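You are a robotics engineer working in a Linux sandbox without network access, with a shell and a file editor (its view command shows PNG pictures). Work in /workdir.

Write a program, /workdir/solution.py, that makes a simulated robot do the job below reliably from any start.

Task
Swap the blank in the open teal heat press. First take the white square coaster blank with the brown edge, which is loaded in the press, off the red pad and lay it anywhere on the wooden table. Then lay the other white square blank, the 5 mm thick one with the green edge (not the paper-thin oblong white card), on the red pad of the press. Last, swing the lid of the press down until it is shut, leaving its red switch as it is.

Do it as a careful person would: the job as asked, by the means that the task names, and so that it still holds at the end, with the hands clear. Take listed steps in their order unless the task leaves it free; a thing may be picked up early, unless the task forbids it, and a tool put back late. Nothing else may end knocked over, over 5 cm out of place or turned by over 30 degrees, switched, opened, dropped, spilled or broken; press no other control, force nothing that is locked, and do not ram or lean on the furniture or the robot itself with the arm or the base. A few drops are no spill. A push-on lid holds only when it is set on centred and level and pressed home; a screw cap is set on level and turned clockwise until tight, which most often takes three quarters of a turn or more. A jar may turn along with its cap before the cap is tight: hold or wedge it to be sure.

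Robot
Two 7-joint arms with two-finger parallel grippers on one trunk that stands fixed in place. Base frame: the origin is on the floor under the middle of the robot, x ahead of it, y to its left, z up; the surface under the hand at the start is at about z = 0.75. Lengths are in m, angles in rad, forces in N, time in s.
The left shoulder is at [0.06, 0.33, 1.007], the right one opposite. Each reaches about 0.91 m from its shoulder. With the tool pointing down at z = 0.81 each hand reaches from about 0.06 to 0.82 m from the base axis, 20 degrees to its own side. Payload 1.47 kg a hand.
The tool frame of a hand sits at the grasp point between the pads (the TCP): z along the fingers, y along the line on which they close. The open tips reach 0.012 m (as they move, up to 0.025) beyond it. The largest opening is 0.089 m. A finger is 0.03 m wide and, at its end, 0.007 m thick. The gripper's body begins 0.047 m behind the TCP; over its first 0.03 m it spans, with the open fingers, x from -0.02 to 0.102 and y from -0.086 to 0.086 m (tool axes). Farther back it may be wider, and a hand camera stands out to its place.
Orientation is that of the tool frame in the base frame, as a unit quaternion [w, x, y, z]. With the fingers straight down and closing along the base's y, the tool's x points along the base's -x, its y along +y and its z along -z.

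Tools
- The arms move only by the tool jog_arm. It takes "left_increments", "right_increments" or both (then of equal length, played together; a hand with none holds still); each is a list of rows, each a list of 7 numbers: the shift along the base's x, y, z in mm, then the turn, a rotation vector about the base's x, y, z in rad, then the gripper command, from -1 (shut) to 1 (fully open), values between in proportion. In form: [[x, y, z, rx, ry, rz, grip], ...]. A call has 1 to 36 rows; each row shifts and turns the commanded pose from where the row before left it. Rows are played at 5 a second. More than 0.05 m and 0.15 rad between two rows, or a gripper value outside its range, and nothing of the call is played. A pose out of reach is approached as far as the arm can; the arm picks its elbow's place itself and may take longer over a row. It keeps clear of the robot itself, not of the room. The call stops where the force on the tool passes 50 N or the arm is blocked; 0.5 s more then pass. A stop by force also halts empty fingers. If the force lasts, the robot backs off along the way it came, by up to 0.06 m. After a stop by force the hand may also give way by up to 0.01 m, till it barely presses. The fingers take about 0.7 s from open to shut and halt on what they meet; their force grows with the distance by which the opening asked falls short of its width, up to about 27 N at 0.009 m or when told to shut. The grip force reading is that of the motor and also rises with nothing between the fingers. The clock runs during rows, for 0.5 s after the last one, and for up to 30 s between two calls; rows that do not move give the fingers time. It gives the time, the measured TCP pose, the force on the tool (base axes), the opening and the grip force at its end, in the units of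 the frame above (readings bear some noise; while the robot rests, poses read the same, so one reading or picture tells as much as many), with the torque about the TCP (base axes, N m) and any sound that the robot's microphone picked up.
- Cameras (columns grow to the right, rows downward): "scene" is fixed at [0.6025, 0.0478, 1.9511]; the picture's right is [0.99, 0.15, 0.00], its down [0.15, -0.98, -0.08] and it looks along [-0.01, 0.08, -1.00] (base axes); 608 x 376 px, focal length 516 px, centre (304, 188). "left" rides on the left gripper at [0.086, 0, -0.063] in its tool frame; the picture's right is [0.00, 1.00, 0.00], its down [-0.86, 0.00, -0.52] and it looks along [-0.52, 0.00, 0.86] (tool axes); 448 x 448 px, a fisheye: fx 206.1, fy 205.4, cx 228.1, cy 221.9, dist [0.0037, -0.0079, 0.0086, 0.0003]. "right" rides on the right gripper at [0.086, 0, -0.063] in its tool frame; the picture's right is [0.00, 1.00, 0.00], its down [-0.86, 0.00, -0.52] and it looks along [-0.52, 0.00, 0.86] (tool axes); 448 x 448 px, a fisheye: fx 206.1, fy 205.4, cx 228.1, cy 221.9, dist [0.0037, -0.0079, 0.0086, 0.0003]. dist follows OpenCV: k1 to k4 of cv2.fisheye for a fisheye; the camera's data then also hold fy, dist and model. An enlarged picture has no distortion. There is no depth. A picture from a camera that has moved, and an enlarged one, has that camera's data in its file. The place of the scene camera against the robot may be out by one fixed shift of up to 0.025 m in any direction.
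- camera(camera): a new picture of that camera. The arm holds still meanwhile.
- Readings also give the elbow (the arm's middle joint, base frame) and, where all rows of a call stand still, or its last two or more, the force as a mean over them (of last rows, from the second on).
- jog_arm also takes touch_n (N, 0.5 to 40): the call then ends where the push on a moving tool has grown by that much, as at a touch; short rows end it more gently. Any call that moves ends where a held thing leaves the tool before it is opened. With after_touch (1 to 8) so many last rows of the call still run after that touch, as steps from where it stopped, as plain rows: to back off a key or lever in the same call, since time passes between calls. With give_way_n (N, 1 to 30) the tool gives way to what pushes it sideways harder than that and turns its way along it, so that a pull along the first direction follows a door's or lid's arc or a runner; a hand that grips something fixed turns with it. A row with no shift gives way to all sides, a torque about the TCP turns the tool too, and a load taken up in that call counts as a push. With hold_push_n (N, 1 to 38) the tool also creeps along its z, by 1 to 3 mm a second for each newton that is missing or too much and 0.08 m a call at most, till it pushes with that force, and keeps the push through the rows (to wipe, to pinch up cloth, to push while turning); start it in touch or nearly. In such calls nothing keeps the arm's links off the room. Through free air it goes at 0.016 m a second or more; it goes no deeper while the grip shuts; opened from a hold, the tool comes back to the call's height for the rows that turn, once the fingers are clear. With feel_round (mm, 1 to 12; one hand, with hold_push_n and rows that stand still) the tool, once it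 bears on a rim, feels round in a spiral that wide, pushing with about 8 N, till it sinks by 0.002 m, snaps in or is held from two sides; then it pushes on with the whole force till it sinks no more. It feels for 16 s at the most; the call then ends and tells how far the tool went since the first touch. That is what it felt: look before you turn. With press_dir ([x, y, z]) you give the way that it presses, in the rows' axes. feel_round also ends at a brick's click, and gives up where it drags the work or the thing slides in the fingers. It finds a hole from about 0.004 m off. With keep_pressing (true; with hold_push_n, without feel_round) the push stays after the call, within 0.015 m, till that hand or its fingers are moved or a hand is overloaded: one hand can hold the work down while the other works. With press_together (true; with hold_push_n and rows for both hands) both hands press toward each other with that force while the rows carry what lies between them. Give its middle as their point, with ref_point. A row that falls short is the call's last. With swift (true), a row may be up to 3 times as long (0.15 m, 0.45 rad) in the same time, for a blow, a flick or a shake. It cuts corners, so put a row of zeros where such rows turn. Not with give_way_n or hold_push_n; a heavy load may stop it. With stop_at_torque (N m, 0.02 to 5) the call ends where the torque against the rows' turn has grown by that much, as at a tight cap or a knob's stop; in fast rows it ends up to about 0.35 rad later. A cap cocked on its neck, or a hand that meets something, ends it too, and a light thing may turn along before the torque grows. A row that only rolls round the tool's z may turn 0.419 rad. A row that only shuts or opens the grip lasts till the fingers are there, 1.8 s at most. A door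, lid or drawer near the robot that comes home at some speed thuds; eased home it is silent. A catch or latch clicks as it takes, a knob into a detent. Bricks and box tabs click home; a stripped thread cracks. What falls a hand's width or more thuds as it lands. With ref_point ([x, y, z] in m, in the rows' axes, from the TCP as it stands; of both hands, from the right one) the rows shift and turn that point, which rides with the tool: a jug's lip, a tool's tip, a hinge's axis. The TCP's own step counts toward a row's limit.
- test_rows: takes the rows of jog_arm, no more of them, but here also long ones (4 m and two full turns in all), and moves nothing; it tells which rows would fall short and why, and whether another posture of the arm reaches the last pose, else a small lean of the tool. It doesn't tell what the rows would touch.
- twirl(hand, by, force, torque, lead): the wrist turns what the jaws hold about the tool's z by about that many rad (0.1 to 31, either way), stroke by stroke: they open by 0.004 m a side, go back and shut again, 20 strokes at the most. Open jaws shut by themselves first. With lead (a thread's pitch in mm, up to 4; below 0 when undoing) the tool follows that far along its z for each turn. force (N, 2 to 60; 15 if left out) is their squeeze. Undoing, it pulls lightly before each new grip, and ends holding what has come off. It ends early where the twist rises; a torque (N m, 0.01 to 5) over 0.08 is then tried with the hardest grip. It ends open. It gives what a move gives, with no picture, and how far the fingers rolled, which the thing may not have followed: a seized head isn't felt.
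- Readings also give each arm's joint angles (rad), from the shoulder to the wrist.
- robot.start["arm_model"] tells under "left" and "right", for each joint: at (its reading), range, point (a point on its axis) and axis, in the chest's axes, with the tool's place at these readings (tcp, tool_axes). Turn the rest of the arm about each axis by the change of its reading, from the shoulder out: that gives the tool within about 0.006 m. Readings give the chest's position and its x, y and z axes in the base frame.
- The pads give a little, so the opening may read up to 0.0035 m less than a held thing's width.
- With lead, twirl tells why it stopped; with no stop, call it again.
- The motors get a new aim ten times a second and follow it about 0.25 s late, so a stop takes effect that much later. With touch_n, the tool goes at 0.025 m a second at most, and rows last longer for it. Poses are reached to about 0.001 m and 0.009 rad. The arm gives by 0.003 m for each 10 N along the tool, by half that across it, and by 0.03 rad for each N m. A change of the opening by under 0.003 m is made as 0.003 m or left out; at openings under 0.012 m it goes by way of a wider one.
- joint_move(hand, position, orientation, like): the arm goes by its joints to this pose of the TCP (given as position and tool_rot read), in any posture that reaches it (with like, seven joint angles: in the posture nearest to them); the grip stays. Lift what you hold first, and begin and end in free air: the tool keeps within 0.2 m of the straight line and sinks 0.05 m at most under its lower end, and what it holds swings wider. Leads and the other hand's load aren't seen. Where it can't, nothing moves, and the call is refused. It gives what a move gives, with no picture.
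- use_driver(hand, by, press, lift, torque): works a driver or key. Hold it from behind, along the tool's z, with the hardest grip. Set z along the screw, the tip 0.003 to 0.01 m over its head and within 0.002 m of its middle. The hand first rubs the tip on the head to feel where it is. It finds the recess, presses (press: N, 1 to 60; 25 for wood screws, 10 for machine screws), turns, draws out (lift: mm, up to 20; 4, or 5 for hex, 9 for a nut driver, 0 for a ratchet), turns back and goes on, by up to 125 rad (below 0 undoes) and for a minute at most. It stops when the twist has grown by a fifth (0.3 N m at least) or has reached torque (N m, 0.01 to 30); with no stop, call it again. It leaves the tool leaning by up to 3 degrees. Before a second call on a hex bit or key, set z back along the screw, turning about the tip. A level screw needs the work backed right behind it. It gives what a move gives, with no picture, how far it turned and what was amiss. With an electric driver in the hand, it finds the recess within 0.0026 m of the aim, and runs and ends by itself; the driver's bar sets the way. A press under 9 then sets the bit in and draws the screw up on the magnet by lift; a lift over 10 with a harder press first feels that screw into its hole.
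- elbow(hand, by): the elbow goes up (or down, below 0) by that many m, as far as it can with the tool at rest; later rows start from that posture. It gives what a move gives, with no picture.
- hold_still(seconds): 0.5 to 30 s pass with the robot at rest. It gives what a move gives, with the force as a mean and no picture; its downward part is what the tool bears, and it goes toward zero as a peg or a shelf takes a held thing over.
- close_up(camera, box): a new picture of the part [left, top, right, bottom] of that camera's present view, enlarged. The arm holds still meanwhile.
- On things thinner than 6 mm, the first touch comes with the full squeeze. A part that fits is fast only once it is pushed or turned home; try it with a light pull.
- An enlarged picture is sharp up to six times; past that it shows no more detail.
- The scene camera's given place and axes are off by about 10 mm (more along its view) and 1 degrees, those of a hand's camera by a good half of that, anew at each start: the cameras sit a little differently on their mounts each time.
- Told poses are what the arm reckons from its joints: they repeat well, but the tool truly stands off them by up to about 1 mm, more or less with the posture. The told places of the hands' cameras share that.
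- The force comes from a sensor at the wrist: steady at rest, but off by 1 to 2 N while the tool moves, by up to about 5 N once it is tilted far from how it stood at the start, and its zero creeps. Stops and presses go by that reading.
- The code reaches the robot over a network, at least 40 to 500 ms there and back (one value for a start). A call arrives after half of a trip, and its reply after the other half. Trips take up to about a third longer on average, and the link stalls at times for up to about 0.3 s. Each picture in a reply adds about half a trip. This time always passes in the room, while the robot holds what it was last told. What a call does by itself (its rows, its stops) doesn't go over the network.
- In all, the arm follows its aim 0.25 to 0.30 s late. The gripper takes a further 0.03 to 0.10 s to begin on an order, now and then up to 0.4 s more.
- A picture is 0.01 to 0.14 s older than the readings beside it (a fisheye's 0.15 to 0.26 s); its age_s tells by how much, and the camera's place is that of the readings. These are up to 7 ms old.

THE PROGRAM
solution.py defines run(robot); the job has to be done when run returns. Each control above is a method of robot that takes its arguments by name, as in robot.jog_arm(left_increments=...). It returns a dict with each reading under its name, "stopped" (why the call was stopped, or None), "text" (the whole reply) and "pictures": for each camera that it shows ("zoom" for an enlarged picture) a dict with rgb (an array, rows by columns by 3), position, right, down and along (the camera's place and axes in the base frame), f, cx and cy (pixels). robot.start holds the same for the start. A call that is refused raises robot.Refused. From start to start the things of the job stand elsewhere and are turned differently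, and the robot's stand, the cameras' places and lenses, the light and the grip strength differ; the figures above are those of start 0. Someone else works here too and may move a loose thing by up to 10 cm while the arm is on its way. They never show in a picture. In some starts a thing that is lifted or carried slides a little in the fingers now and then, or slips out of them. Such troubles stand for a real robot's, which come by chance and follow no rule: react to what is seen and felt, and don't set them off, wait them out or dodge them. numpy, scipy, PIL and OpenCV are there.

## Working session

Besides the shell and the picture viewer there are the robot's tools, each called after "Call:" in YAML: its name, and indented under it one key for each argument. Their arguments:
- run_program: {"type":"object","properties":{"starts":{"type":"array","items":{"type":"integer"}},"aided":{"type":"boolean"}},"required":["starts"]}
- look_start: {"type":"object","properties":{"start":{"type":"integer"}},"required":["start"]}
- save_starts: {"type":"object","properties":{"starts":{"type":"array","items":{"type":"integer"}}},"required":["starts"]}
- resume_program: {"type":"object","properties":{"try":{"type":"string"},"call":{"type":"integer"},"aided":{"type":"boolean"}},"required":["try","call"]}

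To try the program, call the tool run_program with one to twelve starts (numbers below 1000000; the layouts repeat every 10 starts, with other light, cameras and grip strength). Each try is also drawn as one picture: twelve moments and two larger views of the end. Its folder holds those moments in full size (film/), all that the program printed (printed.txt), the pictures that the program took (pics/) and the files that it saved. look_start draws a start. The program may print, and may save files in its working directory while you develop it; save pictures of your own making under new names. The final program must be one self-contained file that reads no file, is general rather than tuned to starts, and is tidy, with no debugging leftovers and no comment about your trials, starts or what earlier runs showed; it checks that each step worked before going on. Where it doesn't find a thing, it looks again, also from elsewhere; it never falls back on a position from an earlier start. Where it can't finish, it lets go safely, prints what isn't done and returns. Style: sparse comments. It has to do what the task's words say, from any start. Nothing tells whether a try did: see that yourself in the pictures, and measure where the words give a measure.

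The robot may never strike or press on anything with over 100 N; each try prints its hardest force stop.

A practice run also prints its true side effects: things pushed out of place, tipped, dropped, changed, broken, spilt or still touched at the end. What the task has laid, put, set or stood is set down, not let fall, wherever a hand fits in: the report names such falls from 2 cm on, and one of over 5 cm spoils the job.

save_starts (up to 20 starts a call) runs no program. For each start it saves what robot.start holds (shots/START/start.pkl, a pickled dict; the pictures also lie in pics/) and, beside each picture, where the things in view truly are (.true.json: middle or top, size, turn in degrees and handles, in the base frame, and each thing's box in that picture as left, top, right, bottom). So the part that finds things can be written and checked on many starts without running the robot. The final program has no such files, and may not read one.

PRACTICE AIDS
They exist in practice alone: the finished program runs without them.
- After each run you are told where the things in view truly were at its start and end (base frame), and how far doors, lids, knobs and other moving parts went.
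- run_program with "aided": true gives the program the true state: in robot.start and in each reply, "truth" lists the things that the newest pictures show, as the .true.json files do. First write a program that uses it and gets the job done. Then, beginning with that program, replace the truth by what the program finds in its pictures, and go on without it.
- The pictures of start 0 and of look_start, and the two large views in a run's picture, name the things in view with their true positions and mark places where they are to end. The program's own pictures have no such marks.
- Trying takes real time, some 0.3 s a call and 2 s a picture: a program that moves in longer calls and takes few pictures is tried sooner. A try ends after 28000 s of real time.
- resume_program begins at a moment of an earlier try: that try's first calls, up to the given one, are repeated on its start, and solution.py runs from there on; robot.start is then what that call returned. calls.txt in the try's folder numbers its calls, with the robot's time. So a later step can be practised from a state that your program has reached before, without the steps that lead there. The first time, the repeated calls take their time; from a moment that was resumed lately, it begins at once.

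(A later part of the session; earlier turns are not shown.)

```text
t=150.9 | l [0.6554 0.1342 0.8404] e[ 0.1 -1.1 -1.2] r[ 0.1 -0.2  0. ] F[-2.7 -1.  -3.6] q[ 1.2  0.8 -1.1  2.1 -0.8 -0.3  3.1] 
2 0.0252
t=153.0 | l [0.6548 0.1347 0.8364] e[-0.3 -0.6 -0.8] r[0.2 0.  0.1] F[-0.7 -0.9  0.8] q[ 1.2  0.8 -1.   2.1 -0.6 -0.3  2.9] 
1 0.0239
t=154.3 | l [0.6551 0.1345 0.8321] e[ 0.2 -0.8 -0.7] r[0.2 0.  0.1] F[-0.5  0.   0.7] q[ 1.2  0.8 -1.   2.1 -0.6 -0.3  2.9] 
0 0.0239
t=155.6 | l [0.6559 0.135  0.8293] e[ 1.  -0.3  0.9] r[-0.1 -0.2 -0.1] F[ 1.6 -1.2  4.5] q[ 1.2  0.8 -1.   2.2 -0.5 -0.3  2.8] 
-1 0.0248
t=156.8 | l [0.6571 0.1351 0.8283] e[ 2.2 -0.2  4.3] r[-0.4 -0.2 -0.3] F[ 1.3 -0.9  7.7] q[ 1.2  0.8 -1.   2.2 -0.5 -0.3  2.8] 
-2 0.0252
t=158.1 | l [0.6586 0.1352 0.8262] e[ 3.6 -0.1  6.5] r[-0.6 -0.2 -0.4] F[ 2.2  0.5 10.8] q[ 1.2  0.8 -0.9  2.2 -0.3 -0.3  2.7] 
-3 0.026
t=159.4 | l [0.6596 0.1351 0.8248] e[ 4.5 -0.2  9.5] r[-0.9 -0.3 -0.5] F[ 2.9  0.2 15.4] q[ 1.2  0.8 -0.9  2.2 -0.3 -0.3  2.7] 
-4 0.0267
t=161.3 | l [0.6614 0.1352 0.8226] e[ 6.  -0.1 11.7] r[-1.1 -0.4 -0.4] F[ 5.3 -0.4 17.6] q[ 1.2  0.8 -0.9  2.2 -0.3 -0.3  2.7] 
-5 0.0276
t=163.4 | l [0.6557 0.134  0.832 ] e[ 0.8 -1.3 -0.8] r[0.2 0.2 0.2] F[-0.6 -0.7  0.7] q[ 1.2  0.8 -0.9  2.2 -0.3 -0.3  2.6] 
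t=165.9 | l [0.5996 0.1307 0.8831] e[ 1.  -0.6 -0.6] r[0.1 0.1 0.2] F[-0.2 -0.8  0.7] q[ 1.6  0.6 -1.2  2.4 -0.3 -0.2  2.6] 
t=169.5 | l [0.5181 0.2101 1.0736] e[ 0.7 -0.9 -0.1] r[-0.2 -0.1  0.2] F[ 0.3 -0.2  0. ] q[ 2.6  0.3 -2.4  2.1  0.2  1.1  1.6] | r [ 0.5177 -0.1109  1.0743] e[0.3 0.1 0.6] r[-0.1 -0.4 -0.1] F[-0.4 -0.1 -0.9] q[ 0.3 -0.1  0.2  1.9 -0.1  1.1  2. ] 
t=173.4 | l [0.5173 0.211  1.0737] e[-0.1 -0.  -0. ] r[ 0.1 -0.1  0.3] F[ 0.2 -0.7 -0.1] q[ 0.2 -0.2  0.1  2.1 -0.   1.1  1.8] 
t=175.2 | r [ 0.5175 -0.1107  1.0741] e[0.1 0.3 0.4] r[-0.1 -0.4 -0.1] F[-0.7 -0.1 -0.6] q[ 0.3 -0.1  0.2  1.9 -0.1  1.1  2. ] 
-0.1

start 5: the program ran to its end; ended at 148 s after 123 calls; force stops 0; side effects: none; picture: runs/009_start5/film.png
truly, at the start (base frame, m): brown edged coaster blank middle [0.766, 0.063, 0.802], turned 174.0 degrees; craft table top [0.722, 0.375, 0.75], turned 174.0 degrees; green edged coaster blank middle [0.453, 0.005, 0.752], turned -76.0 degrees; heat press pad top [0.766, 0.063, 0.799], turned 174.0 degrees; heat press lid middle [0.867, 0.052, 0.93], turned to 79.9 degrees (shut -1.0, open 80.0)
truly, at the end (base frame, m): brown edged coaster blank middle [0.567, 0.274, 0.752], turned -167.0 degrees; craft table top [0.722, 0.375, 0.75], turned 174.0 degrees; heat press pad top [0.766, 0.063, 0.799], turned 174.0 degrees; heat press lid middle [0.775, 0.062, 0.83], turned to -0.1 degrees (shut -1.0, open 80.0); heat press switch middle [0.653, 0.015, 0.798], slid to 0.0 (shut 0.0, open 0.016); brush water glass middle [0.73, -0.225, 0.8], turned 174.0 degrees; flower transfer sheet middle [0.703, -0.106, 0.75], turned -82.0 degrees; heat press platen middle [0.766, 0.063, 0.809], turned to 0.1 degrees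 (shut -2.0, open 2.0); glue stick middle [0.673, 0.456, 0.798], turned 174.0 degrees; heat press middle [0.771, 0.063, 0.795], turned 174.0 degrees; sponge middle [0.561, -0.397, 0.766]; colored pencil middle [0.853, 0.298, 0.82], turned 169.0 degrees; colored pencil middle [0.855, 0.305, 0.82], turned 174.0 degrees; flower transfer sheet middle [0.807, -0.122, 0.75], turned -109.0 degrees; colored pencil middle [0.855, 0.313, 0.82], turned 178.0 degrees; pen pot middle [0.838, 0.307, 0.799], turned 174.0 degrees
truly, parts that move: heat press lid turns from -1 (shut) to 80 (open) degrees: 79.9 at the start, -0.1 to 79.9 on the way, -0.1 at the end; heat press switch slides from 0 (shut) to 16 (open) mm: 0 at the start, 0 to 0 on the way, 0 at the end; heat press platen turns from -2 (shut) to 2 (open) degrees: -0 at the start, -0.1 to 0.1 on the way, 0.1 at the end; hole punch lever turns from 0 (shut) to 16 (open) degrees: -0 at the start, -0 to -0 on the way, -0 at the end
1] e[-0.3  0.1  0.2] r[ 0.2 -0.1 -0.1] F[-0.7  1.1  1.1] q[ 0.3  0.8  0.1  0.9 -0.5  0.6  2.1] 
t=119.2 | l [0.7564 0.0641 1.0471] e[-1.   0.2  0. ] r[ 0.2 -0.1 -0.1] F[-0.7  1.1  0.4] q[ 0.4  0.5  0.   1.6 -0.6  0.4  2.3] 
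60 59.0 0.0239
t=121.9 | l [0.6633 0.0738 0.9564] e[-0.5  0.1 -1. ] r[ 0.3 -0.2 -0.1] F[-1.6  1.3 -1.2] q[ 0.6  0.3 -0.3  2.  -1.1  0.1  2.9] 
30 28.6 0.0243
t=124.6 | l [0.6282 0.0777 0.8555] e[-1.2  0.3 -3.5] r[ 0.7  0.3 -0.2] F[-2.9  1.  -6.9] q[ 1.3  0.7 -1.1  2.1 -0.9 -0.3  3.1] 
6 3.4 0.0256
t=126.1 | l [0.6282 0.0775 0.848 ] e[-0.2  0.  -2.3] r[ 0.6  0.3 -0.3] F[-3.   1.3 -7. ] q[ 1.3  0.7 -1.1  2.2 -0.8 -0.3  3. ] 
4 0.0256
t=127.4 | l [0.6275 0.0774 0.8436] e[-0.2 -0.1  2. ] r[ 0.4  0.3 -0.4] F[-6.1  1.8 -0.9] q[ 1.3  0.7 -1.   2.2 -0.6 -0.3  2.8] 
2 0.0253
t=129.2 | l [0.6264 0.0775 0.8364] e[-1.1 -0.1 -0.8] r[0.4 0.3 0. ] F[-0.7  1.1  1.5] q[ 1.3  0.8 -1.   2.2 -0.5 -0.3  2.8] 
1 0.0239
t=131.1 | l [0.6262 0.0775 0.8326] e[-1.2 -0.1 -0.2] r[ 0.5  0.3 -0.1] F[-0.6  1.2  1.2] q[ 1.3  0.8 -1.   2.2 -0.5 -0.4  2.8] 
0 0.0239
t=132.2 | l [0.6275 0.0778 0.8303] e[0.2 0.2 1.9] r[ 0.3  0.4 -0.3] F[0.4 2.2 4.5] q[ 1.3  0.8 -0.9  2.2 -0.4 -0.4  2.6] 
-1 0.0243
t=133.2 | l [0.6285 0.0774 0.8285] e[ 1.2 -0.2  4.5] r[ 0.   0.2 -0.4] F[0.9 1.7 8.9] q[ 1.3  0.8 -0.9  2.2 -0.4 -0.4  2.6] 
-2 0.0253
t=134.3 | l [0.6299 0.0772 0.8269] e[ 2.5 -0.4  7.2] r[-0.2  0.3 -0.4] F[ 1.4  1.9 11.4] q[ 1.3  0.8 -0.9  2.2 -0.4 -0.4  2.6] 
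-3 0.026
t=135.4 | l [0.6309 0.0769 0.8255] e[ 3.4 -0.7 10.2] r[-0.5  0.2 -0.4] F[ 2.6  1.2 15.5] q[ 1.3  0.8 -0.9  2.2 -0.4 -0.4  2.6] 
-4 0.0268
t=137.0 | l [0.6324 0.0765 0.8234] e[ 4.6 -1.  12.5] r[-0.6  0.1 -0.4] F[ 2.8  1.6 18.6] q[ 1.3  0.8 -0.9  2.2 -0.4 -0.4  2.6] 
-5 0.0272
t=138.1 | l [0.6262 0.0776 0.8328] e[-1.2  0.  -0. ] r[0.4 0.1 0.2] F[-0.8  1.   1.4] q[ 1.3  0.7 -0.9  2.2 -0.4 -0.3  2.6] 
t=140.3 | l [0.5712 0.0839 0.8842] e[0.  0.4 0.5] r[0.4 0.1 0.1] F[-0.5  1.4  1.3] q[ 1.6  0.5 -1.2  2.4 -0.4 -0.3  2.5] 
t=142.7 | l [0.5166 0.2096 1.0743] e[-0.8 -1.4  0.6] r[0.3 0.1 0.3] F[ 0.3 -0.2  0.5] q[ 2.6  0.3 -2.4  2.   0.2  1.1  1.6] | r [ 0.5176 -0.1108  1.0736] e[ 0.2  0.2 -0.1] r[ 0.   0.1 -0. ] F[ 0.  -0.2  0.2] q[ 0.3 -0.1  0.2  1.9 -0.1  1.1  2.1] 
t=146.4 | l [0.5169 0.2108 1.0732] e[-0.5 -0.2 -0.5] r[-0.2 -0.2 -0.1] F[0.2 0.4 0.5] q[ 0.2 -0.2  0.1  2.1 -0.   1.   1.8] 
t=147.3 | r [ 0.5173 -0.1111  1.0734] e[-0.1 -0.1 -0.3] r[-0.  0. -0.] F[-0.2  0.   0.1] q[ 0.3 -0.1  0.2  1.9 -0.1  1.1  2.1] 
-0.1

start 7: the program ran to its end; ended at 170 s after 119 calls; force stops 0; side effects: none; picture: runs/009_start7/film.png
truly, at the start (base frame, m): brown edged coaster blank middle [0.73, 0.152, 0.802], turned -177.0 degrees; craft table top [0.639, 0.453, 0.75], turned -177.0 degrees; green edged coaster blank middle [0.377, 0.194, 0.752], turned -125.0 degrees; heat press pad top [0.73, 0.152, 0.799], turned -177.0 degrees; heat press lid middle [0.831, 0.157, 0.93], turned to 79.9 degrees (shut -1.0, open 80.0)
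truly, at the end (base frame, m): brown edged coaster blank middle [0.519, -0.049, 0.752], turned 177.0 degrees; craft table top [0.639, 0.453, 0.75], turned -177.0 degrees; heat press pad top [0.73, 0.152, 0.799], turned -177.0 degrees; heat press lid middle [0.739, 0.153, 0.83], turned to -0.1 degrees (shut -1.0, open 80.0); heat press switch middle [0.626, 0.087, 0.798], slid to 0.0 (shut 0.0, open 0.016); heat press platen middle [0.73, 0.152, 0.809], turned to 0.1 degrees (shut -2.0, open 2.0); brush water glass middle [0.738, -0.138, 0.8], turned -177.0 degrees; heat press middle [0.735, 0.152, 0.795], turned -177.0 degrees; flower transfer sheet middle [0.693, -0.025, 0.75], turned -73.0 degrees; sponge middle [0.597, -0.334, 0.766]; colored pencil middle [0.78, 0.397, 0.82], turned 178.0 degrees; colored pencil middle [0.78, 0.405, 0.82], turned -177.0 degrees; colored pencil middle [0.78, 0.412, 0.82], turned -173.0 degrees; glue stick middle [0.578, 0.526, 0.798], turned -177.0 degrees; pen pot middle [0.764, 0.404, 0.799], turned -177.0 degrees; flower transfer sheet middle [0.798, -0.025, 0.75], turned -100.0 degrees
truly, parts that move: heat press lid turns from -1 (shut) to 80 (open) degrees: 79.9 at the start, -0.1 to 79.9 on the way, -0.1 at the end; heat press switch slides from 0 (shut) to 16 (open) mm: 0 at the start, 0 to 0 on the way, 0 at the end; heat press platen turns from -2 (shut) to 2 (open) degrees: -0 at the start, -0.1 to 0.1 on the way, 0.1 at the end; hole punch lever turns from 0 (shut) to 16 (open) degrees: -0 at the start, -0 to -0 on the way, -0 at the end
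0.   0.2 -0.5] r[ 0.3  0.2 -0. ] F[ 1.  -0.1  1.2] q[ 0.2  0.5  0.1  1.4 -0.6  0.5  2.3] 
t=135.1 | l [0.7213 0.1521 1.0462] e[-0.1  0.6 -0.9] r[ 0.3  0.2 -0. ] F[ 0.8 -0.4  0.1] q[ 0.3  0.3 -0.   1.8 -0.8  0.4  2.5] 
60 58.9 0.024
t=138.5 | l [0.6263 0.1459 0.9565] e[-1.1 -0.7 -0.9] r[ 0.4  0.  -0. ] F[-0.4 -0.7 -1.8] q[ 1.2  0.2 -0.9  2.2 -1.2  0.1  3.1] 
30 28.4 0.0244
t=141.7 | l [0.5914 0.1455 0.855 ] e[-1.4  0.7 -4. ] r[ 0.6  0.  -0.2] F[-1.2 -1.7 -6.2] q[ 1.5  0.7 -1.3  2.4 -0.7 -0.4  3. ] 
6 3.1 0.0252
t=143.8 | l [0.5913 0.1452 0.8476] e[-0.5  0.4 -2.7] r[ 0.5  0.1 -0.2] F[-0.6 -0.9 -7.8] q[ 1.5  0.7 -1.2  2.4 -0.6 -0.4  2.9] 
4 0.0252
t=145.2 | l [0.5914 0.1452 0.8432] e[0.2 0.5 1.6] r[ 0.3  0.1 -0.2] F[-2.7  0.1  0.1] q[ 1.5  0.7 -1.2  2.4 -0.5 -0.4  2.8] 
2 0.0244
t=146.5 | l [0.5915 0.1456 0.8371] e[ 0.6  0.9 -0.1] r[ 0.3  0.  -0.1] F[ 0.7 -0.4  1.2] q[ 1.5  0.7 -1.2  2.4 -0.4 -0.4  2.8] 
1 0.024
t=147.8 | l [0.5914 0.145  0.8333] e[0.6 0.3 0.5] r[ 0.3  0.  -0.1] F[ 2.5 -0.3  2.1] q[ 1.4  0.7 -1.1  2.4 -0.4 -0.4  2.7] 
0 0.024
t=149.1 | l [0.5919 0.1457 0.8306] e[1.2 1.  2.2] r[ 0.1 -0.  -0.2] F[ 1.9 -0.2  5.8] q[ 1.4  0.7 -1.1  2.4 -0.3 -0.4  2.6] 
-1 0.0244
t=150.4 | l [0.5929 0.1457 0.8287] e[2.2 1.  4.7] r[-0.1  0.2 -0.2] F[3.2 0.5 9.7] q[ 1.4  0.8 -1.1  2.4 -0.3 -0.4  2.6] 
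-2 0.0252
t=151.7 | l [0.5939 0.1456 0.8274] e[3.1 0.9 7.7] r[-0.4  0.1 -0.4] F[ 2.9  0.9 14.5] q[ 1.4  0.8 -1.1  2.4 -0.3 -0.4  2.6] 
-3 0.026
t=153.0 | l [0.5953 0.1455 0.8255] e[ 4.3  0.8 10.2] r[-0.7  0.1 -0.3] F[ 3.7  1.1 18.5] q[ 1.4  0.8 -1.1  2.4 -0.3 -0.4  2.6] 
-4 0.0264
t=154.8 | l [0.5963 0.1454 0.8241] e[ 5.1  0.7 13.2] r[-0.9  0.2 -0.6] F[ 4.4  0.5 23.5] q[ 1.4  0.8 -1.1  2.4 -0.3 -0.4  2.6] 
-5 0.0276
t=156.2 | l [0.5908 0.1453 0.8321] e[ 0.   0.6 -0.7] r[0.1 0.1 0. ] F[ 1.1 -0.4  1.1] q[ 1.4  0.7 -1.1  2.4 -0.3 -0.4  2.6] 
t=158.7 | l [0.5333 0.1419 0.8835] e[-1.1  0.2 -0.2] r[ 0.2  0.  -0. ] F[ 1.  -0.1  1.1] q[ 1.9  0.6 -1.4  2.6 -0.2 -0.3  2.5] 
t=162.3 | l [0.5171 0.2104 1.0742] e[-0.3 -0.6  0.5] r[ 0.1  0.3 -0.1] F[ 0.2  0.1 -0.1] q[ 2.6  0.3 -2.4  2.   0.2  1.1  1.6] | r [ 0.5161 -0.1125  1.0742] e[-1.3 -1.5  0.5] r[ 0.2  0.1 -0.2] F[-0.5  0.2  0. ] q[ 0.3 -0.1  0.2  1.9 -0.1  1.1  2.1] 
t=167.2 | l [0.5173 0.2108 1.0741] e[-0.1 -0.2  0.4] r[ 0.2 -0.1 -0.2] F[ 0.6 -0.4  0. ] q[ 0.2 -0.2  0.   2.1 -0.   1.1  1.8] 
t=169.2 | r [ 0.5172 -0.1113  1.074 ] e[-0.2 -0.3  0.3] r[ 0.2  0.1 -0.2] F[-0.4  0.1  0. ] q[ 0.3 -0.1  0.2  1.9 -0.1  1.1  2.1] 
-0.1

start 9: the program ran to its end; ended at 157 s after 119 calls; force stops 0; side effects: none; picture: runs/009_start9/film.png
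truly, at the start (base frame, m): brown edged coaster blank middle [0.734, -0.063, 0.802], turned 174.0 degrees; craft table top [0.69, 0.248, 0.75], turned 174.0 degrees; green edged coaster blank middle [0.457, -0.1, 0.752], turned -53.0 degrees; heat press pad top [0.734, -0.063, 0.799], turned 174.0 degrees; heat press lid middle [0.835, -0.074, 0.93], turned to 79.9 degrees (shut -1.0, open 80.0)
truly, at the end (base frame, m): brown edged coaster blank middle [0.535, 0.149, 0.752], turned -172.0 degrees; craft table top [0.69, 0.248, 0.75], turned 174.0 degrees; heat press pad top [0.734, -0.063, 0.799], turned 174.0 degrees; heat press lid middle [0.743, -0.064, 0.83], turned to -0.1 degrees (shut -1.0, open 80.0); glue stick middle [0.641, 0.329, 0.798], turned 174.0 degrees; heat press platen middle [0.734, -0.063, 0.809], turned to 0.1 degrees (shut -2.0, open 2.0); heat press middle [0.739, -0.064, 0.795], turned 174.0 degrees; flower transfer sheet middle [0.671, -0.233, 0.75], turned -82.0 degrees; colored pencil middle [0.821, 0.171, 0.82], turned 169.0 degrees; colored pencil middle [0.823, 0.186, 0.82], turned 178.0 degrees; colored pencil middle [0.822, 0.178, 0.82], turned 174.0 degrees; pen pot middle [0.806, 0.18, 0.799], turned 174.0 degrees; brush water glass middle [0.698, -0.351, 0.8], turned 174.0 degrees; blank card middle [0.634, 0.45, 0.75], turned -108.0 degrees; flower transfer sheet middle [0.775, -0.249, 0.75], turned -109.0 degrees; rubber stamp middle [0.753, 0.437, 0.789], turned -124.0 degrees
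truly, parts that move: heat press lid turns from -1 (shut) to 80 (open) degrees: 79.9 at the start, -0.1 to 79.9 on the way, -0.1 at the end; heat press switch slides from 0 (shut) to 16 (open) mm: 0 at the start, 0 to 0 on the way, 0 at the end; heat press platen turns from -2 (shut) to 2 (open) degrees: -0 at the start, -0.1 to 0.1 on the way, 0.1 at the end; hole punch lever turns from 0 (shut) to 16 (open) degrees: -0 at the start, -0 to -0 on the way, -0 at the end
0.7  0.1  1.1 -0.7  0.7  2.5] 
t=124.4 | r [ 0.7246 -0.0622  1.0469] e[-0.8 -0.1 -0.2] r[ 0.  -0.1  0.1] F[-0.4  0.1 -1.7] q[ 0.4  0.4  0.   1.6 -0.8  0.6  2.7] 
60 59.0 0.0249
t=127.4 | r [ 0.6311 -0.0516  0.9575] e[-0.7  0.7  0.1] r[-0.2 -0.2 -0.1] F[-1.6  1.4 -3.6] q[ 1.2  0.3 -0.7  2.  -0.9  0.3  3.1] 
30 28.7 0.0252
t=130.3 | r [ 0.5963 -0.0489  0.8571] e[-1.1 -0.3 -1.9] r[-0.3 -0.  -0.3] F[-3.2  0.  -6.3] q[ 1.5  0.7 -1.1  2.2 -0.6 -0.   3.1] 
6 3.7 0.0255
t=132.1 | r [ 0.5956 -0.0489  0.8475] e[-0.8 -0.4 -2.8] r[-0.5 -0.  -0.3] F[-3.4  0.5 -9. ] q[ 1.6  0.7 -1.1  2.2 -0.5 -0.1  3. ] 
4 0.026
t=133.4 | r [ 0.5956 -0.0487  0.8431] e[-0.1 -0.2  1.5] r[-0.2 -0.2 -0.1] F[-5.8 -0.5 -2.3] q[ 1.6  0.8 -1.1  2.2 -0.4 -0.1  2.9] 
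2 0.0255
t=135.4 | r [ 0.5956 -0.0491  0.8379] e[ 0.1 -0.7  0.7] r[-0.1 -0.1 -0.1] F[-0.2  0.1 -0.2] q[ 1.6  0.8 -1.1  2.2 -0.4 -0.1  2.9] 
1 0.0244
t=137.4 | r [ 0.5959 -0.0489  0.8334] e[ 0.5 -0.5  0.6] r[-0.1 -0.1 -0.1] F[-0.1 -0.1 -0.3] q[ 1.6  0.8 -1.1  2.2 -0.4 -0.1  2.9] 
0 0.0244
t=138.6 | r [ 0.596  -0.0488  0.8294] e[ 0.7 -0.4  1. ] r[-0.1 -0.1 -0.1] F[ 0.3 -0.3  1.1] q[ 1.5  0.8 -1.1  2.2 -0.4 -0.1  2.9] 
-1 0.0249
t=139.7 | r [ 0.597 -0.049  0.828] e[ 1.7 -0.6  4. ] r[ 0.1 -0.1 -0.1] F[ 1.  -0.3  4.7] q[ 1.5  0.8 -1.1  2.2 -0.3 -0.1  2.9] 
-2 0.0252
t=140.9 | r [ 0.5983 -0.0489  0.8265] e[ 2.9 -0.5  6.8] r[ 0.3 -0.2  0. ] F[ 1.9 -0.6  9. ] q[ 1.5  0.8 -1.1  2.2 -0.3 -0.1  2.9] 
-3 0.026
t=142.1 | r [ 0.5996 -0.049   0.8246] e[ 4.1 -0.6  9.3] r[ 0.5 -0.2  0. ] F[ 4.1 -0.2 12.3] q[ 1.5  0.8 -1.1  2.2 -0.3 -0.1  2.9] 
-4 0.0269
t=143.3 | r [ 0.6006 -0.049   0.8234] e[ 4.8 -0.5 12.5] r[ 0.7 -0.1  0.2] F[ 3.5 -0.5 16.1] q[ 1.5  0.9 -1.1  2.2 -0.3 -0.1  2.9] 
-5 0.0272
t=144.5 | r [ 0.5958 -0.0489  0.8332] e[ 0.4 -0.5  0.4] r[-0.1 -0.1  0.2] F[-0.1 -0.2 -0.2] q[ 1.6  0.8 -1.1  2.2 -0.3 -0.1  2.9] 
t=146.8 | r [ 0.5396 -0.0441  0.8848] e[ 0.4 -1.6  1.1] r[-0.1 -0.1  0.2] F[-0.1 -0.2 -0.2] q[ 1.9  0.7 -1.3  2.4 -0.2 -0.   2.7] 
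t=150.0 | l [0.5167 0.212  1.0735] e[-0.7  1.  -0.2] r[-0.1  0.2  0. ] F[-0.7  0.7 -0.8] q[ 0.2 -0.2  0.1  2.1 -0.   1.   1.8] | r [ 0.5181 -0.111   1.0752] e[0.7 0.  1.5] r[-0.1 -0.2  0. ] F[ 0.  -0.3  0. ] q[ 2.6  0.2 -2.2  1.9  0.1  1.1  1.9] 
t=151.8 | l [0.5173 0.2109 1.0737] e[-0.1 -0.1 -0. ] r[-0.1  0.2  0. ] F[-0.5  0.3 -0.7] q[ 0.2 -0.2  0.1  2.1 -0.   1.   1.8] 
t=156.2 | r [ 0.5168 -0.111   1.0738] e[-0.6  0.   0.1] r[-0.1 -0.2  0.4] F[ 0.2 -0.1  0. ] q[ 0.3 -0.1  0.1  1.9 -0.1  1.1  2.1] 
-0.1

start 10: the program ran to its end; ended at 144 s after 119 calls; force stops 0; side effects: none; picture: runs/009_start10/film.png
truly, at the start (base frame, m): brown edged coaster blank middle [0.736, 0.213, 0.802], turned -176.0 degrees; craft table top [0.636, 0.512, 0.75], turned -176.0 degrees; green edged coaster blank middle [0.329, -0.025, 0.752], turned 143.0 degrees; heat press pad top [0.736, 0.213, 0.799], turned -176.0 degrees; heat press lid middle [0.837, 0.221, 0.93], turned to 79.9 degrees (shut -1.0, open 80.0)
truly, at the end (base frame, m): brown edged coaster blank middle [0.503, 0.387, 0.752], turned -161.0 degrees; craft table top [0.636, 0.512, 0.75], turned -176.0 degrees; heat press pad top [0.735, 0.213, 0.799], turned -176.0 degrees; heat press lid middle [0.744, 0.214, 0.83], turned to -0.1 degrees (shut -1.0, open 80.0); heat press switch middle [0.633, 0.146, 0.798], slid to 0.0 (shut 0.0, open 0.016); heat press platen middle [0.735, 0.213, 0.809], turned to 0.1 degrees (shut -2.0, open 2.0); sponge middle [0.616, -0.277, 0.766]; brush water glass middle [0.752, -0.076, 0.8], turned -176.0 degrees; heat press middle [0.74, 0.214, 0.795], turned -176.0 degrees; flower transfer sheet middle [0.704, 0.035, 0.75], turned -72.0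 degrees; art brush middle [0.746, -0.267, 0.755], turned -91.0 degrees; colored pencil middle [0.779, 0.46, 0.82], turned 180.0 degrees; colored pencil middle [0.779, 0.467, 0.82], turned -176.0 degrees; colored pencil middle [0.778, 0.474, 0.82], turned -171.0 degrees
truly, parts that move: heat press lid turns from -1 (shut) to 80 (open) degrees: 79.9 at the start, -0.1 to 79.9 on the way, -0.1 at the end; heat press switch slides from 0 (shut) to 16 (open) mm: 0 at the start, 0 to 0 on the way, 0 at the end; heat press platen turns from -2 (shut) to 2 (open) degrees: -0 at the start, -0.1 to 0.1 on the way, 0.1 at the end; hole punch lever turns from 0 (shut) to 16 (open) degrees: -0 at the start, -0 to -0 on the way, -0 at the end
.7 -0.3 -0.4] r[0.2 0.  0.2] F[-0.4  1.2  0.1] q[ 0.2  0.5  0.   1.5 -0.4  0.4  2.1] 
t=115.4 | l [0.7265 0.2119 1.0465] e[-0.9 -0.5 -0.6] r[0.2 0.  0.2] F[-1.1  0.8 -0.8] q[ 0.3  0.2 -0.1  1.9 -0.6  0.3  2.4] 
60 58.7 0.0244
t=118.5 | l [0.6325 0.205  0.9559] e[-1.  -0.8 -1.5] r[ 0.3 -0.1  0.1] F[-2.8  0.6 -4.2] q[ 1.1  0.2 -1.   2.2 -1.3  0.   3.1] 
30 28.4 0.0252
t=121.2 | l [0.5976 0.2025 0.8561] e[-1.4 -0.9 -2.9] r[ 0.3 -0.1  0.1] F[-1.7  0.2 -6.4] q[ 1.4  0.7 -1.3  2.4 -0.7 -0.5  2.9] 
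6 3.5 0.0252
t=122.6 | l [0.5971 0.2026 0.8478] e[-0.9 -0.7 -2.5] r[ 0.4 -0.2  0.1] F[-2.   0.5 -8.4] q[ 1.4  0.7 -1.3  2.4 -0.6 -0.5  2.8] 
4 0.0256
t=123.8 | l [0.5972 0.2027 0.8438] e[-0.1 -0.6  2.2] r[ 0.1 -0.2  0. ] F[-4.   0.1 -1.2] q[ 1.4  0.7 -1.2  2.5 -0.5 -0.5  2.7] 
2 0.0248
t=125.0 | l [0.5967 0.2034 0.8372] e[-0.4  0.1  0. ] r[ 0.2 -0.1  0.2] F[-0.4  1.4  0.1] q[ 1.3  0.7 -1.2  2.5 -0.5 -0.5  2.7] 
1 0.0241
t=126.1 | l [0.5968 0.2031 0.8333] e[-0.1 -0.2  0.5] r[ 0.2 -0.1  0. ] F[1.2 1.3 2.5] q[ 1.3  0.7 -1.1  2.5 -0.4 -0.5  2.6] 
0 0.0248
t=127.1 | l [0.597  0.203  0.8308] e[ 0.1 -0.3  2.4] r[-0.  -0.1 -0. ] F[0.8 1.7 4.9] q[ 1.3  0.7 -1.1  2.5 -0.4 -0.5  2.6] 
-1 0.0252
t=128.2 | l [0.5977 0.203  0.8289] e[ 0.8 -0.3  4.9] r[-0.2 -0.4 -0.1] F[1.5 1.5 8.7] q[ 1.3  0.7 -1.1  2.5 -0.4 -0.5  2.6] 
-2 0.0256
t=129.2 | l [0.5992 0.203  0.8268] e[ 2.2 -0.3  7.1] r[-0.4 -0.4 -0.4] F[ 2.4  1.3 12.2] q[ 1.3  0.7 -1.1  2.5 -0.4 -0.5  2.6] 
-3 0.0264
t=130.8 | l [0.601  0.203  0.8244] e[ 3.9 -0.3  9.1] r[-0.8 -0.3 -0.5] F[ 2.9  2.1 16.5] q[ 1.3  0.8 -1.1  2.5 -0.3 -0.5  2.6] 
-4 0.0276
t=131.9 | l [0.6021 0.2031 0.8231] e[ 4.7 -0.2 12.2] r[-1.  -0.4 -0.6] F[ 3.7  1.6 19.7] q[ 1.3  0.8 -1.1  2.5 -0.3 -0.5  2.6] 
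-5 0.0283
t=132.9 | l [0.596  0.203  0.8325] e[-0.9 -0.3 -0.3] r[ 0.1  0.  -0.1] F[-0.3  1.4  0. ] q[ 1.3  0.7 -1.1  2.5 -0.4 -0.5  2.6] 
t=135.2 | l [0.5406 0.1995 0.8837] e[-0.   0.2  0. ] r[ 0.1  0.  -0.1] F[-0.4  1.1  0.1] q[ 1.8  0.5 -1.5  2.7 -0.3 -0.4  2.5] 
t=138.2 | l [0.5166 0.2111 1.0741] e[-0.8  0.1  0.4] r[0.2 0.  0.2] F[-0.1  0.2 -0.2] q[ 2.6  0.3 -2.4  2.1  0.2  1.1  1.6] | r [ 0.5166 -0.112   1.0747] e[-0.8 -1.   1. ] r[ 0. -0.  0.] F[ 0.3 -0.1  0.5] q[ 0.3 -0.1  0.2  1.9 -0.1  1.1  2.1] 
t=141.9 | l [0.517  0.211  1.0746] e[-0.4 -0.   0.9] r[ 0.2 -0.1 -0. ] F[-0.1  0.5 -0.1] q[ 0.2 -0.2  0.   2.1 -0.   1.1  1.8] 
t=143.6 | r [ 0.5176 -0.1113  1.0736] e[ 0.2 -0.3 -0.1] r[-0.  -0.1 -0.1] F[0.1 0.1 0.3] q[ 0.3 -0.1  0.2  1.9 -0.1  1.1  2.1] 
-0.1

start 13: the program ran to its end; ended at 185 s after 119 calls; force stops 0; side effects: none; picture: runs/009_start13/film.png
truly, at the start (base frame, m): brown edged coaster blank middle [0.782, 0.067, 0.802], turned 177.0 degrees; craft table top [0.719, 0.375, 0.75], turned 177.0 degrees; green edged coaster blank middle [0.616, -0.133, 0.752], turned 97.0 degrees; heat press pad top [0.782, 0.067, 0.799], turned 177.0 degrees; heat press lid middle [0.883, 0.063, 0.93], turned to 79.9 degrees (shut -1.0, open 80.0)
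truly, at the end (base frame, m): brown edged coaster blank middle [0.572, 0.269, 0.752], turned -168.0 degrees; craft table top [0.719, 0.375, 0.75], turned 177.0 degrees; heat press pad top [0.782, 0.067, 0.799], turned 177.0 degrees; heat press lid middle [0.791, 0.067, 0.83], turned to -0.1 degrees (shut -1.0, open 80.0); heat press switch middle [0.672, 0.012, 0.798], slid to 0.0 (shut 0.0, open 0.016); flower transfer sheet middle [0.729, -0.106, 0.75], turned -79.0 degrees; brush water glass middle [0.764, -0.222, 0.8], turned 177.0 degrees; glue stick middle [0.664, 0.453, 0.798], turned 177.0 degrees; heat press platen middle [0.782, 0.067, 0.809], turned to 0.1 degrees (shut -2.0, open 2.0); heat press middle [0.787, 0.067, 0.795], turned 177.0 degrees; colored pencil middle [0.854, 0.307, 0.82], turned 173.0 degrees; sponge middle [0.606, -0.405, 0.766]; colored pencil middle [0.855, 0.314, 0.82], turned 177.0 degrees; colored pencil middle [0.854, 0.322, 0.82], turned -178.0 degrees; pen pot middle [0.838, 0.315, 0.799], turned 177.0 degrees
truly, parts that move: heat press lid turns from -1 (shut) to 80 (open) degrees: 79.9 at the start, -0.1 to 80 on the way, -0.1 at the end; heat press platen turns from -2 (shut) to 2 (open) degrees: -0 at the start, -0.1 to 0.1 on the way, 0.1 at the end; heat press switch slides from 0 (shut) to 16 (open) mm: 0 at the start, 0 to 0 on the way, 0 at the end; hole punch lever turns from 0 (shut) to 16 (open) degrees: -0 at the start, -0 to -0 on the way, -0 at the end
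-0.1] r[ 0.2  0.2 -0.2] F[0.  0.5 1.5] q[ 0.3  0.9  0.1  0.8 -0.5  0.7  2.1] 
t=146.6 | l [0.7738 0.0673 1.0464] e[ 0.5 -0.2 -0.6] r[ 0.2  0.2 -0.2] F[-0.8  0.5  0.6] q[ 0.4  0.5 -0.   1.5 -0.6  0.4  2.4] 
60 59.2 0.0245
t=150.0 | l [0.6798 0.0717 0.9561] e[ 0.4 -0.7 -1.3] r[ 0.2  0.  -0.2] F[-0.9 -0.4 -0.9] q[ 0.7  0.4 -0.3  1.9 -1.1  0.2  3. ] 
30 28.9 0.0248
t=153.3 | l [0.644  0.0737 0.8556] e[-0.8 -0.5 -3.4] r[ 0.4  0.  -0.2] F[-2.1  0.3 -5.9] q[ 1.3  0.8 -1.1  2.1 -0.8 -0.3  3.1] 
6 3.6 0.0257
t=155.5 | l [0.6432 0.0735 0.8469] e[-0.6 -0.7 -3.3] r[ 0.4  0.1 -0.3] F[-2.1  0.4 -7.4] q[ 1.3  0.8 -1.   2.1 -0.7 -0.3  3. ] 
4 0.0257
t=157.1 | l [0.6431 0.0734 0.841 ] e[-0.  -0.9 -0.5] r[ 0.3  0.1 -0.3] F[-3.3  0.7 -3.3] q[ 1.3  0.8 -1.   2.1 -0.6 -0.3  2.9] 
2 0.0251
t=158.4 | l [0.6435 0.0736 0.8391] e[ 0.6 -0.7  2. ] r[ 0.1  0.  -0.4] F[-3.8  1.1 -0.4] q[ 1.3  0.8 -1.   2.1 -0.6 -0.3  2.9] 
1 0.0248
t=160.6 | l [0.6428 0.0735 0.8321] e[ 0.1 -0.8 -0.7] r[ 0.2  0.2 -0.1] F[0.  0.2 1.5] q[ 1.3  0.8 -1.   2.1 -0.5 -0.3  2.8] 
0 0.0245
t=162.0 | l [0.6435 0.0734 0.8293] e[ 0.8 -0.9  0.9] r[ 0.1 -0.  -0.3] F[1.3 0.2 4.3] q[ 1.3  0.8 -0.9  2.1 -0.4 -0.3  2.7] 
-1 0.0248
t=163.5 | l [0.6448 0.073  0.8276] e[ 2.1 -1.3  3.6] r[-0.3 -0.1 -0.5] F[ 1.5 -0.2  7.9] q[ 1.3  0.8 -0.9  2.1 -0.4 -0.3  2.7] 
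-2 0.0251
t=164.9 | l [0.6458 0.0731 0.8262] e[ 3.  -1.2  6.6] r[-0.4 -0.2 -0.7] F[ 2.2  0.  11.7] q[ 1.3  0.8 -0.9  2.1 -0.4 -0.3  2.7] 
-3 0.026
t=166.3 | l [0.6469 0.0731 0.8244] e[ 4.  -1.2  9.2] r[-0.6 -0.2 -0.7] F[ 2.9  0.4 14.9] q[ 1.3  0.8 -0.9  2.1 -0.3 -0.3  2.7] 
-4 0.0264
t=167.7 | l [0.6482 0.0726 0.8233] e[ 5.  -1.7 12.4] r[-1.  -0.2 -0.6] F[ 3.7  0.8 18.5] q[ 1.3  0.8 -0.9  2.1 -0.3 -0.3  2.7] 
-5 0.0273
t=169.9 | l [0.6428 0.0733 0.8325] e[ 0.1 -1.  -0.3] r[ 0.1  0.3 -0.3] F[0.1 0.3 1.5] q[ 1.3  0.8 -0.9  2.1 -0.4 -0.3  2.7] 
t=172.6 | l [0.5851 0.0762 0.8825] e[-0.4 -1.1 -0.1] r[ 0.1  0.3 -0.3] F[0.2 0.3 1.5] q[ 1.6  0.6 -1.2  2.4 -0.3 -0.2  2.6] 
t=176.4 | l [0.5177 0.2093 1.0733] e[ 0.3 -1.7 -0.4] r[ 0.2 -0.1 -0. ] F[-0.2  0.1  0.4] q[ 2.6  0.3 -2.4  2.   0.2  1.1  1.6] | r [ 0.5164 -0.1123  1.0728] e[-1.  -1.3 -0.9] r[-0.3  0.1  0.1] F[ 0.3  0.1 -0.2] q[ 0.3 -0.1  0.2  1.9 -0.1  1.1  2.1] 
t=181.3 | l [0.5175 0.2108 1.074 ] e[ 0.1 -0.2  0.3] r[-0.1  0.   0. ] F[-0.2  0.1  0.4] q[ 0.2 -0.2  0.1  2.1 -0.   1.1  1.8] 
t=183.3 | r [ 0.5169 -0.1109  1.0743] e[-0.5  0.1  0.6] r[ 0.2 -0.   0.2] F[ 0.2  0.3 -0.2] q[ 0.3 -0.1  0.2  1.9 -0.1  1.1  2.1] 
-0.1

start 16: the program ran to its end; ended at 179 s after 123 calls; force stops 0; side effects: none; picture: runs/009_start16/film.png
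truly, at the start (base frame, m): brown edged coaster blank middle [0.784, 0.139, 0.802], turned -179.0 degrees; craft table top [0.702, 0.442, 0.75], turned -179.0 degrees; green edged coaster blank middle [0.547, 0.079, 0.752], turned -63.0 degrees; heat press pad top [0.784, 0.139, 0.799], turned -179.0 degrees; heat press lid middle [0.885, 0.14, 0.93], turned to 79.9 degrees (shut -1.0, open 80.0)
truly, at the end (base frame, m): craft table top [0.702, 0.442, 0.75], turned -179.0 degrees; heat press pad top [0.783, 0.139, 0.799], turned -179.0 degrees; heat press lid middle [0.792, 0.139, 0.835], turned to 2.6 degrees (shut -1.0, open 80.0); heat press switch middle [0.677, 0.077, 0.798], slid to 0.0 (shut 0.0, open 0.016); heat press platen middle [0.783, 0.139, 0.814], turned to -2.0 degrees (shut -2.0, open 2.0); brush water glass middle [0.783, -0.151, 0.8], turned -179.0 degrees; flower transfer sheet middle [0.741, -0.037, 0.75], turned -75.0 degrees; sponge middle [0.636, -0.344, 0.766]; heat press middle [0.788, 0.139, 0.795], turned -179.0 degrees; glue stick middle [0.643, 0.516, 0.798], turned -179.0 degrees; colored pencil middle [0.841, 0.382, 0.82], turned 176.0 degrees; colored pencil middle [0.841, 0.39, 0.82], turned -179.0 degrees
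truly, parts that move: heat press lid turns from -1 (shut) to 80 (open) degrees: 79.9 at the start, 2.6 to 79.9 on the way, 2.6 at the end; heat press switch slides from 0 (shut) to 16 (open) mm: 0 at the start, 0 to 0 on the way, 0 at the end; heat press platen turns from -2 (shut) to 2 (open) degrees: -0 at the start, -2 to -0 on the way, -2 at the end; hole punch lever turns from 0 (shut) to 16 (open) degrees: -0 at the start, -0 to -0 on the way, -0 at the end
1.7 -0.3 -0.3] r[-0.3  0.2  0.4] F[1.6 0.9 0.5] q[ 0.2  0.7  0.   1.  -0.4  0.6  2.1] 
t=144.2 | l [0.7739 0.1387 1.0462] e[-1.5 -0.1 -0.9] r[-0.2  0.3  0.3] F[ 0.1  1.2 -0.5] q[ 0.3  0.4 -0.1  1.6 -0.6  0.4  2.3] 
60 58.8 0.0245
t=147.5 | l [0.6796 0.1366 0.9577] e[-1.7 -0.6  0.3] r[-0.2  0.3  0.3] F[ 0.7  0.5 -1.1] q[ 0.6  0.3 -0.4  2.  -1.1  0.1  3. ] 
30 28.7 0.0245
t=150.8 | l [0.6437 0.1357 0.8558] e[-2.9 -0.9 -3.2] r[0.2 0.1 0.2] F[-0.4  0.4 -7.8] q[ 1.3  0.7 -1.1  2.2 -0.9 -0.3  3.1] 
6 3.3 0.0255
t=152.8 | l [0.6443 0.1356 0.8518] e[-1.4 -1.   1.5] r[-0.1  0.1  0.2] F[-2.1  1.2 -1.6] q[ 1.3  0.8 -1.1  2.2 -0.8 -0.3  3. ] 
4 0.0248
t=154.4 | l [0.6437 0.1364 0.843 ] e[-1.3 -0.2  1.4] r[-0.2  0.1  0.2] F[2.3 1.3 1.7] q[ 1.3  0.8 -1.1  2.2 -0.6 -0.3  2.9] 
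2 0.0245
t=155.7 | l [0.6447 0.1356 0.8413] e[-0.1 -1.   4.1] r[-0.3  0.  -0.1] F[2.9 1.  6.3] q[ 1.2  0.8 -1.   2.2 -0.5 -0.3  2.8] 
1 0.0252
t=157.0 | l [0.6459 0.1356 0.8397] e[ 1.3 -1.   6.9] r[-0.7 -0.1 -0.1] F[ 3.3  1.3 10. ] q[ 1.2  0.8 -1.   2.2 -0.5 -0.4  2.7] 
0 0.0258
t=158.2 | l [0.6472 0.1355 0.838 ] e[ 2.6 -1.1  9.6] r[-1.  -0.2 -0.3] F[ 4.4  1.1 14.7] q[ 1.2  0.8 -1.   2.2 -0.4 -0.4  2.6] 
-1 0.0269
t=160.1 | l [0.6479 0.1356 0.8365] e[ 3.3 -1.  12.5] r[-1.4  0.1 -0.3] F[ 4.9  1.8 17.7] q[ 1.2  0.8 -1.   2.2 -0.4 -0.4  2.6] 
-2 0.0275
t=161.3 | l [0.6491 0.1355 0.8351] e[ 4.5 -1.1 15.4] r[-1.6 -0.  -0.4] F[ 5.7  2.2 21.4] q[ 1.2  0.8 -1.   2.2 -0.3 -0.4  2.6] 
-3 0.0279
t=162.6 | l [0.6504 0.1353 0.8336] e[ 5.6 -1.3 18.3] r[-1.8 -0.1 -0.4] F[ 6.8  1.9 25.3] q[ 1.2  0.8 -1.   2.2 -0.3 -0.4  2.6] 
-4 0.0292
t=164.1 | l [0.6551 0.1353 0.8329] e[10.1 -1.3 22. ] r[-1.8 -0.1 -0.6] F[13.9  1.3 28.6] q[ 1.2  0.8 -1.   2.2 -0.3 -0.4  2.6] 
-5 0.0272
t=165.4 | l [0.643  0.1355 0.8323] e[-1.6 -1.1 -0.5] r[-0.1  0.5  0.3] F[2.4 1.  0.1] q[ 1.2  0.8 -1.   2.2 -0.4 -0.3  2.6] 
t=167.8 | l [0.5865 0.1352 0.8844] e[-1.7 -0.4  0.7] r[-0.1  0.5  0.3] F[1.1 1.1 0.1] q[ 1.6  0.6 -1.2  2.4 -0.3 -0.3  2.5] 
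t=171.5 | l [0.5159 0.2107 1.0744] e[-1.5 -0.3  0.7] r[-0.2  0.3  0.2] F[0.7 0.2 0.1] q[ 2.6  0.3 -2.4  2.1  0.2  1.1  1.6] | r [ 0.5175 -0.1121  1.0758] e[ 0.1 -1.1  2.1] r[ 0.1  0.  -0. ] F[ 0.   0.  -0.2] q[ 0.3 -0.1  0.2  1.9 -0.1  1.1  2.1] 
t=175.5 | l [0.5172 0.211  1.0738] e[-0.2 -0.   0.1] r[-0.1  0.2  0.2] F[0.7 0.5 0. ] q[ 0.2 -0.2  0.1  2.1 -0.   1.   1.8] 
t=177.3 | r [ 0.5176 -0.1109  1.0735] e[ 0.2  0.1 -0.2] r[ 0.1  0.  -0. ] F[ 0.3 -0.2 -0.3] q[ 0.3 -0.1  0.2  1.9 -0.1  1.1  2.1] 
2.6

start 18: the program ran to its end; ended at 149 s after 119 calls; force stops 0; side effects: none; picture: runs/009_start18/film.png
truly, at the start (base frame, m): brown edged coaster blank middle [0.787, 0.175, 0.802], turned -174.0 degrees; craft table top [0.676, 0.469, 0.75], turned -174.0 degrees; green edged coaster blank middle [0.491, -0.059, 0.752], turned 18.0 degrees; heat press pad top [0.787, 0.175, 0.799], turned -174.0 degrees; heat press lid middle [0.888, 0.186, 0.93], turned to 79.9 degrees (shut -1.0, open 80.0)
truly, at the end (base frame, m): brown edged coaster blank middle [0.548, 0.341, 0.752], turned -164.0 degrees; craft table top [0.676, 0.469, 0.75], turned -174.0 degrees; heat press pad top [0.787, 0.175, 0.799], turned -174.0 degrees; heat press lid middle [0.795, 0.175, 0.83], turned to -0.1 degrees (shut -1.0, open 80.0); heat press switch middle [0.687, 0.103, 0.798], slid to 0.0 (shut 0.0, open 0.016); heat press platen middle [0.787, 0.175, 0.809], turned to 0.1 degrees (shut -2.0, open 2.0); sponge middle [0.687, -0.32, 0.766]; heat press middle [0.792, 0.175, 0.795], turned -174.0 degrees; brush water glass middle [0.814, -0.114, 0.8], turned -174.0 degrees; flower transfer sheet middle [0.762, -0.004, 0.75], turned -70.0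 degrees; glue stick middle [0.61, 0.537, 0.798], turned -174.0 degrees; colored pencil middle [0.82, 0.422, 0.82], turned -178.0 degrees
truly, parts that move: heat press lid turns from -1 (shut) to 80 (open) degrees: 79.9 at the start, -0.1 to 79.9 on the way, -0.1 at the end; heat press platen turns from -2 (shut) to 2 (open) degrees: -0 at the start, -0.1 to 0.1 on the way, 0.1 at the end; heat press switch slides from 0 (shut) to 16 (open) mm: 0 at the start, 0 to 0 on the way, 0 at the end; hole punch lever turns from 0 (shut) to 16 (open) degrees: -0 at the start, -0 to -0 on the way, -0 at the end
  0.7 -1.3] r[-0.2  0.2 -0. ] F[ 0.2 -0.7 -0.4] q[ 0.2  0.7  0.   1.1 -0.5  0.6  2.2] 
t=118.0 | l [0.7771 0.1749 1.0462] e[-1.3  0.8 -0.9] r[-0.2  0.2 -0. ] F[-2.6 -0.6 -1.9] q[ 0.3  0.4 -0.1  1.6 -0.6  0.4  2.4] 
60 58.9 0.0249
t=120.7 | l [0.6845 0.1651 0.9563] e[-0.3  0.8 -1.1] r[-0.2  0.2 -0. ] F[-0.4 -0.7 -2.3] q[ 0.6  0.3 -0.3  2.  -1.2  0.2  3. ] 
30 28.9 0.0243
t=123.4 | l [0.6499 0.1609 0.8564] e[-0.5  0.3 -2.6] r[ 0.  -0.1 -0.2] F[-1.6 -0.3 -8.2] q[ 1.3  0.7 -1.1  2.2 -0.8 -0.3  3.1] 
6 3.9 0.0253
t=124.9 | l [0.6496 0.161  0.8484] e[ 0.2  0.5 -1.9] r[-0.1 -0.  -0.3] F[-2.6 -0.9 -8.5] q[ 1.2  0.7 -1.1  2.2 -0.6 -0.3  2.9] 
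4 0.0256
t=126.4 | l [0.649  0.1608 0.8424] e[0.3 0.3 0.8] r[-0.2 -0.1 -0.5] F[-4.4 -0.7 -3.5] q[ 1.3  0.8 -1.1  2.2 -0.6 -0.3  2.9] 
2 0.0253
t=128.3 | l [0.648  0.1613 0.8361] e[-0.5  0.9 -1.1] r[-0.2 -0.  -0.1] F[ 0.1 -0.7 -0.4] q[ 1.2  0.8 -1.   2.2 -0.5 -0.3  2.8] 
1 0.0239
t=130.1 | l [0.6486 0.1611 0.8325] e[ 0.2  0.7 -0.3] r[-0.2 -0.  -0.1] F[ 0.2 -0.7 -0.6] q[ 1.2  0.8 -1.   2.2 -0.5 -0.3  2.8] 
0 0.0239
t=131.2 | l [0.6488 0.1616 0.8294] e[0.5 1.2 1. ] r[-0.2  0.  -0.3] F[1.7 0.6 1.3] q[ 1.2  0.8 -1.   2.2 -0.3 -0.3  2.7] 
-1 0.0243
t=132.3 | l [0.6493 0.1613 0.8281] e[1.  0.9 4.1] r[-0.6 -0.2 -0.6] F[1.6 0.1 6.7] q[ 1.2  0.8 -1.   2.2 -0.3 -0.3  2.7] 
-2 0.0253
t=133.4 | l [0.6505 0.1612 0.8265] e[2.1 0.8 6.8] r[-0.9 -0.4 -0.7] F[ 2.5  0.5 10.2] q[ 1.2  0.8 -1.   2.2 -0.3 -0.3  2.7] 
-3 0.026
t=134.5 | l [0.6521 0.1614 0.8244] e[3.6 1.  9.1] r[-1.  -0.3 -0.6] F[ 2.9  0.4 14.2] q[ 1.2  0.8 -1.   2.2 -0.3 -0.4  2.7] 
-4 0.0264
t=136.3 | l [0.6538 0.1612 0.8227] e[ 5.   0.7 11.8] r[-1.  -0.2 -0.8] F[ 3.7  1.9 18.2] q[ 1.2  0.8 -1.   2.2 -0.3 -0.4  2.7] 
-5 0.0272
t=137.3 | l [0.6477 0.1609 0.8318] e[-0.7  0.5 -1. ] r[-0.1 -0.2  0.2] F[ 0.1 -0.5 -0.7] q[ 1.2  0.8 -1.   2.2 -0.3 -0.3  2.6] 
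t=139.7 | l [0.5915 0.1559 0.8829] e[-0.7  1.4 -0.8] r[-0.2 -0.1  0.2] F[ 0.3 -0.5 -0.7] q[ 1.6  0.6 -1.3  2.4 -0.3 -0.2  2.6] 
t=142.8 | l [0.5167 0.2126 1.0736] e[-0.7  1.6 -0.1] r[ 0.  -0.1 -0. ] F[ 0.  -0.3 -0.2] q[ 2.6  0.3 -2.4  2.1  0.3  1.1  1.6] | r [ 0.5172 -0.112   1.0747] e[-0.2 -1.   1. ] r[-0.1  0.1 -0. ] F[-0.2 -0.3  0.2] q[ 0.3 -0.1  0.2  1.9 -0.1  1.1  2.1] 
t=146.6 | l [0.5171 0.2106 1.0736] e[-0.3 -0.4 -0.1] r[ 0.1 -0.2  0.2] F[ 0.1 -0.3 -0.4] q[ 0.2 -0.2  0.   2.1 -0.   1.1  1.8] 
t=148.3 | r [ 0.5172 -0.1112  1.0734] e[-0.2 -0.2 -0.3] r[-0.1  0.1 -0. ] F[-0.3 -0.3  0.3] q[ 0.3 -0.1  0.2  1.9 -0.1  1.1  2.1] 
-0.1
```

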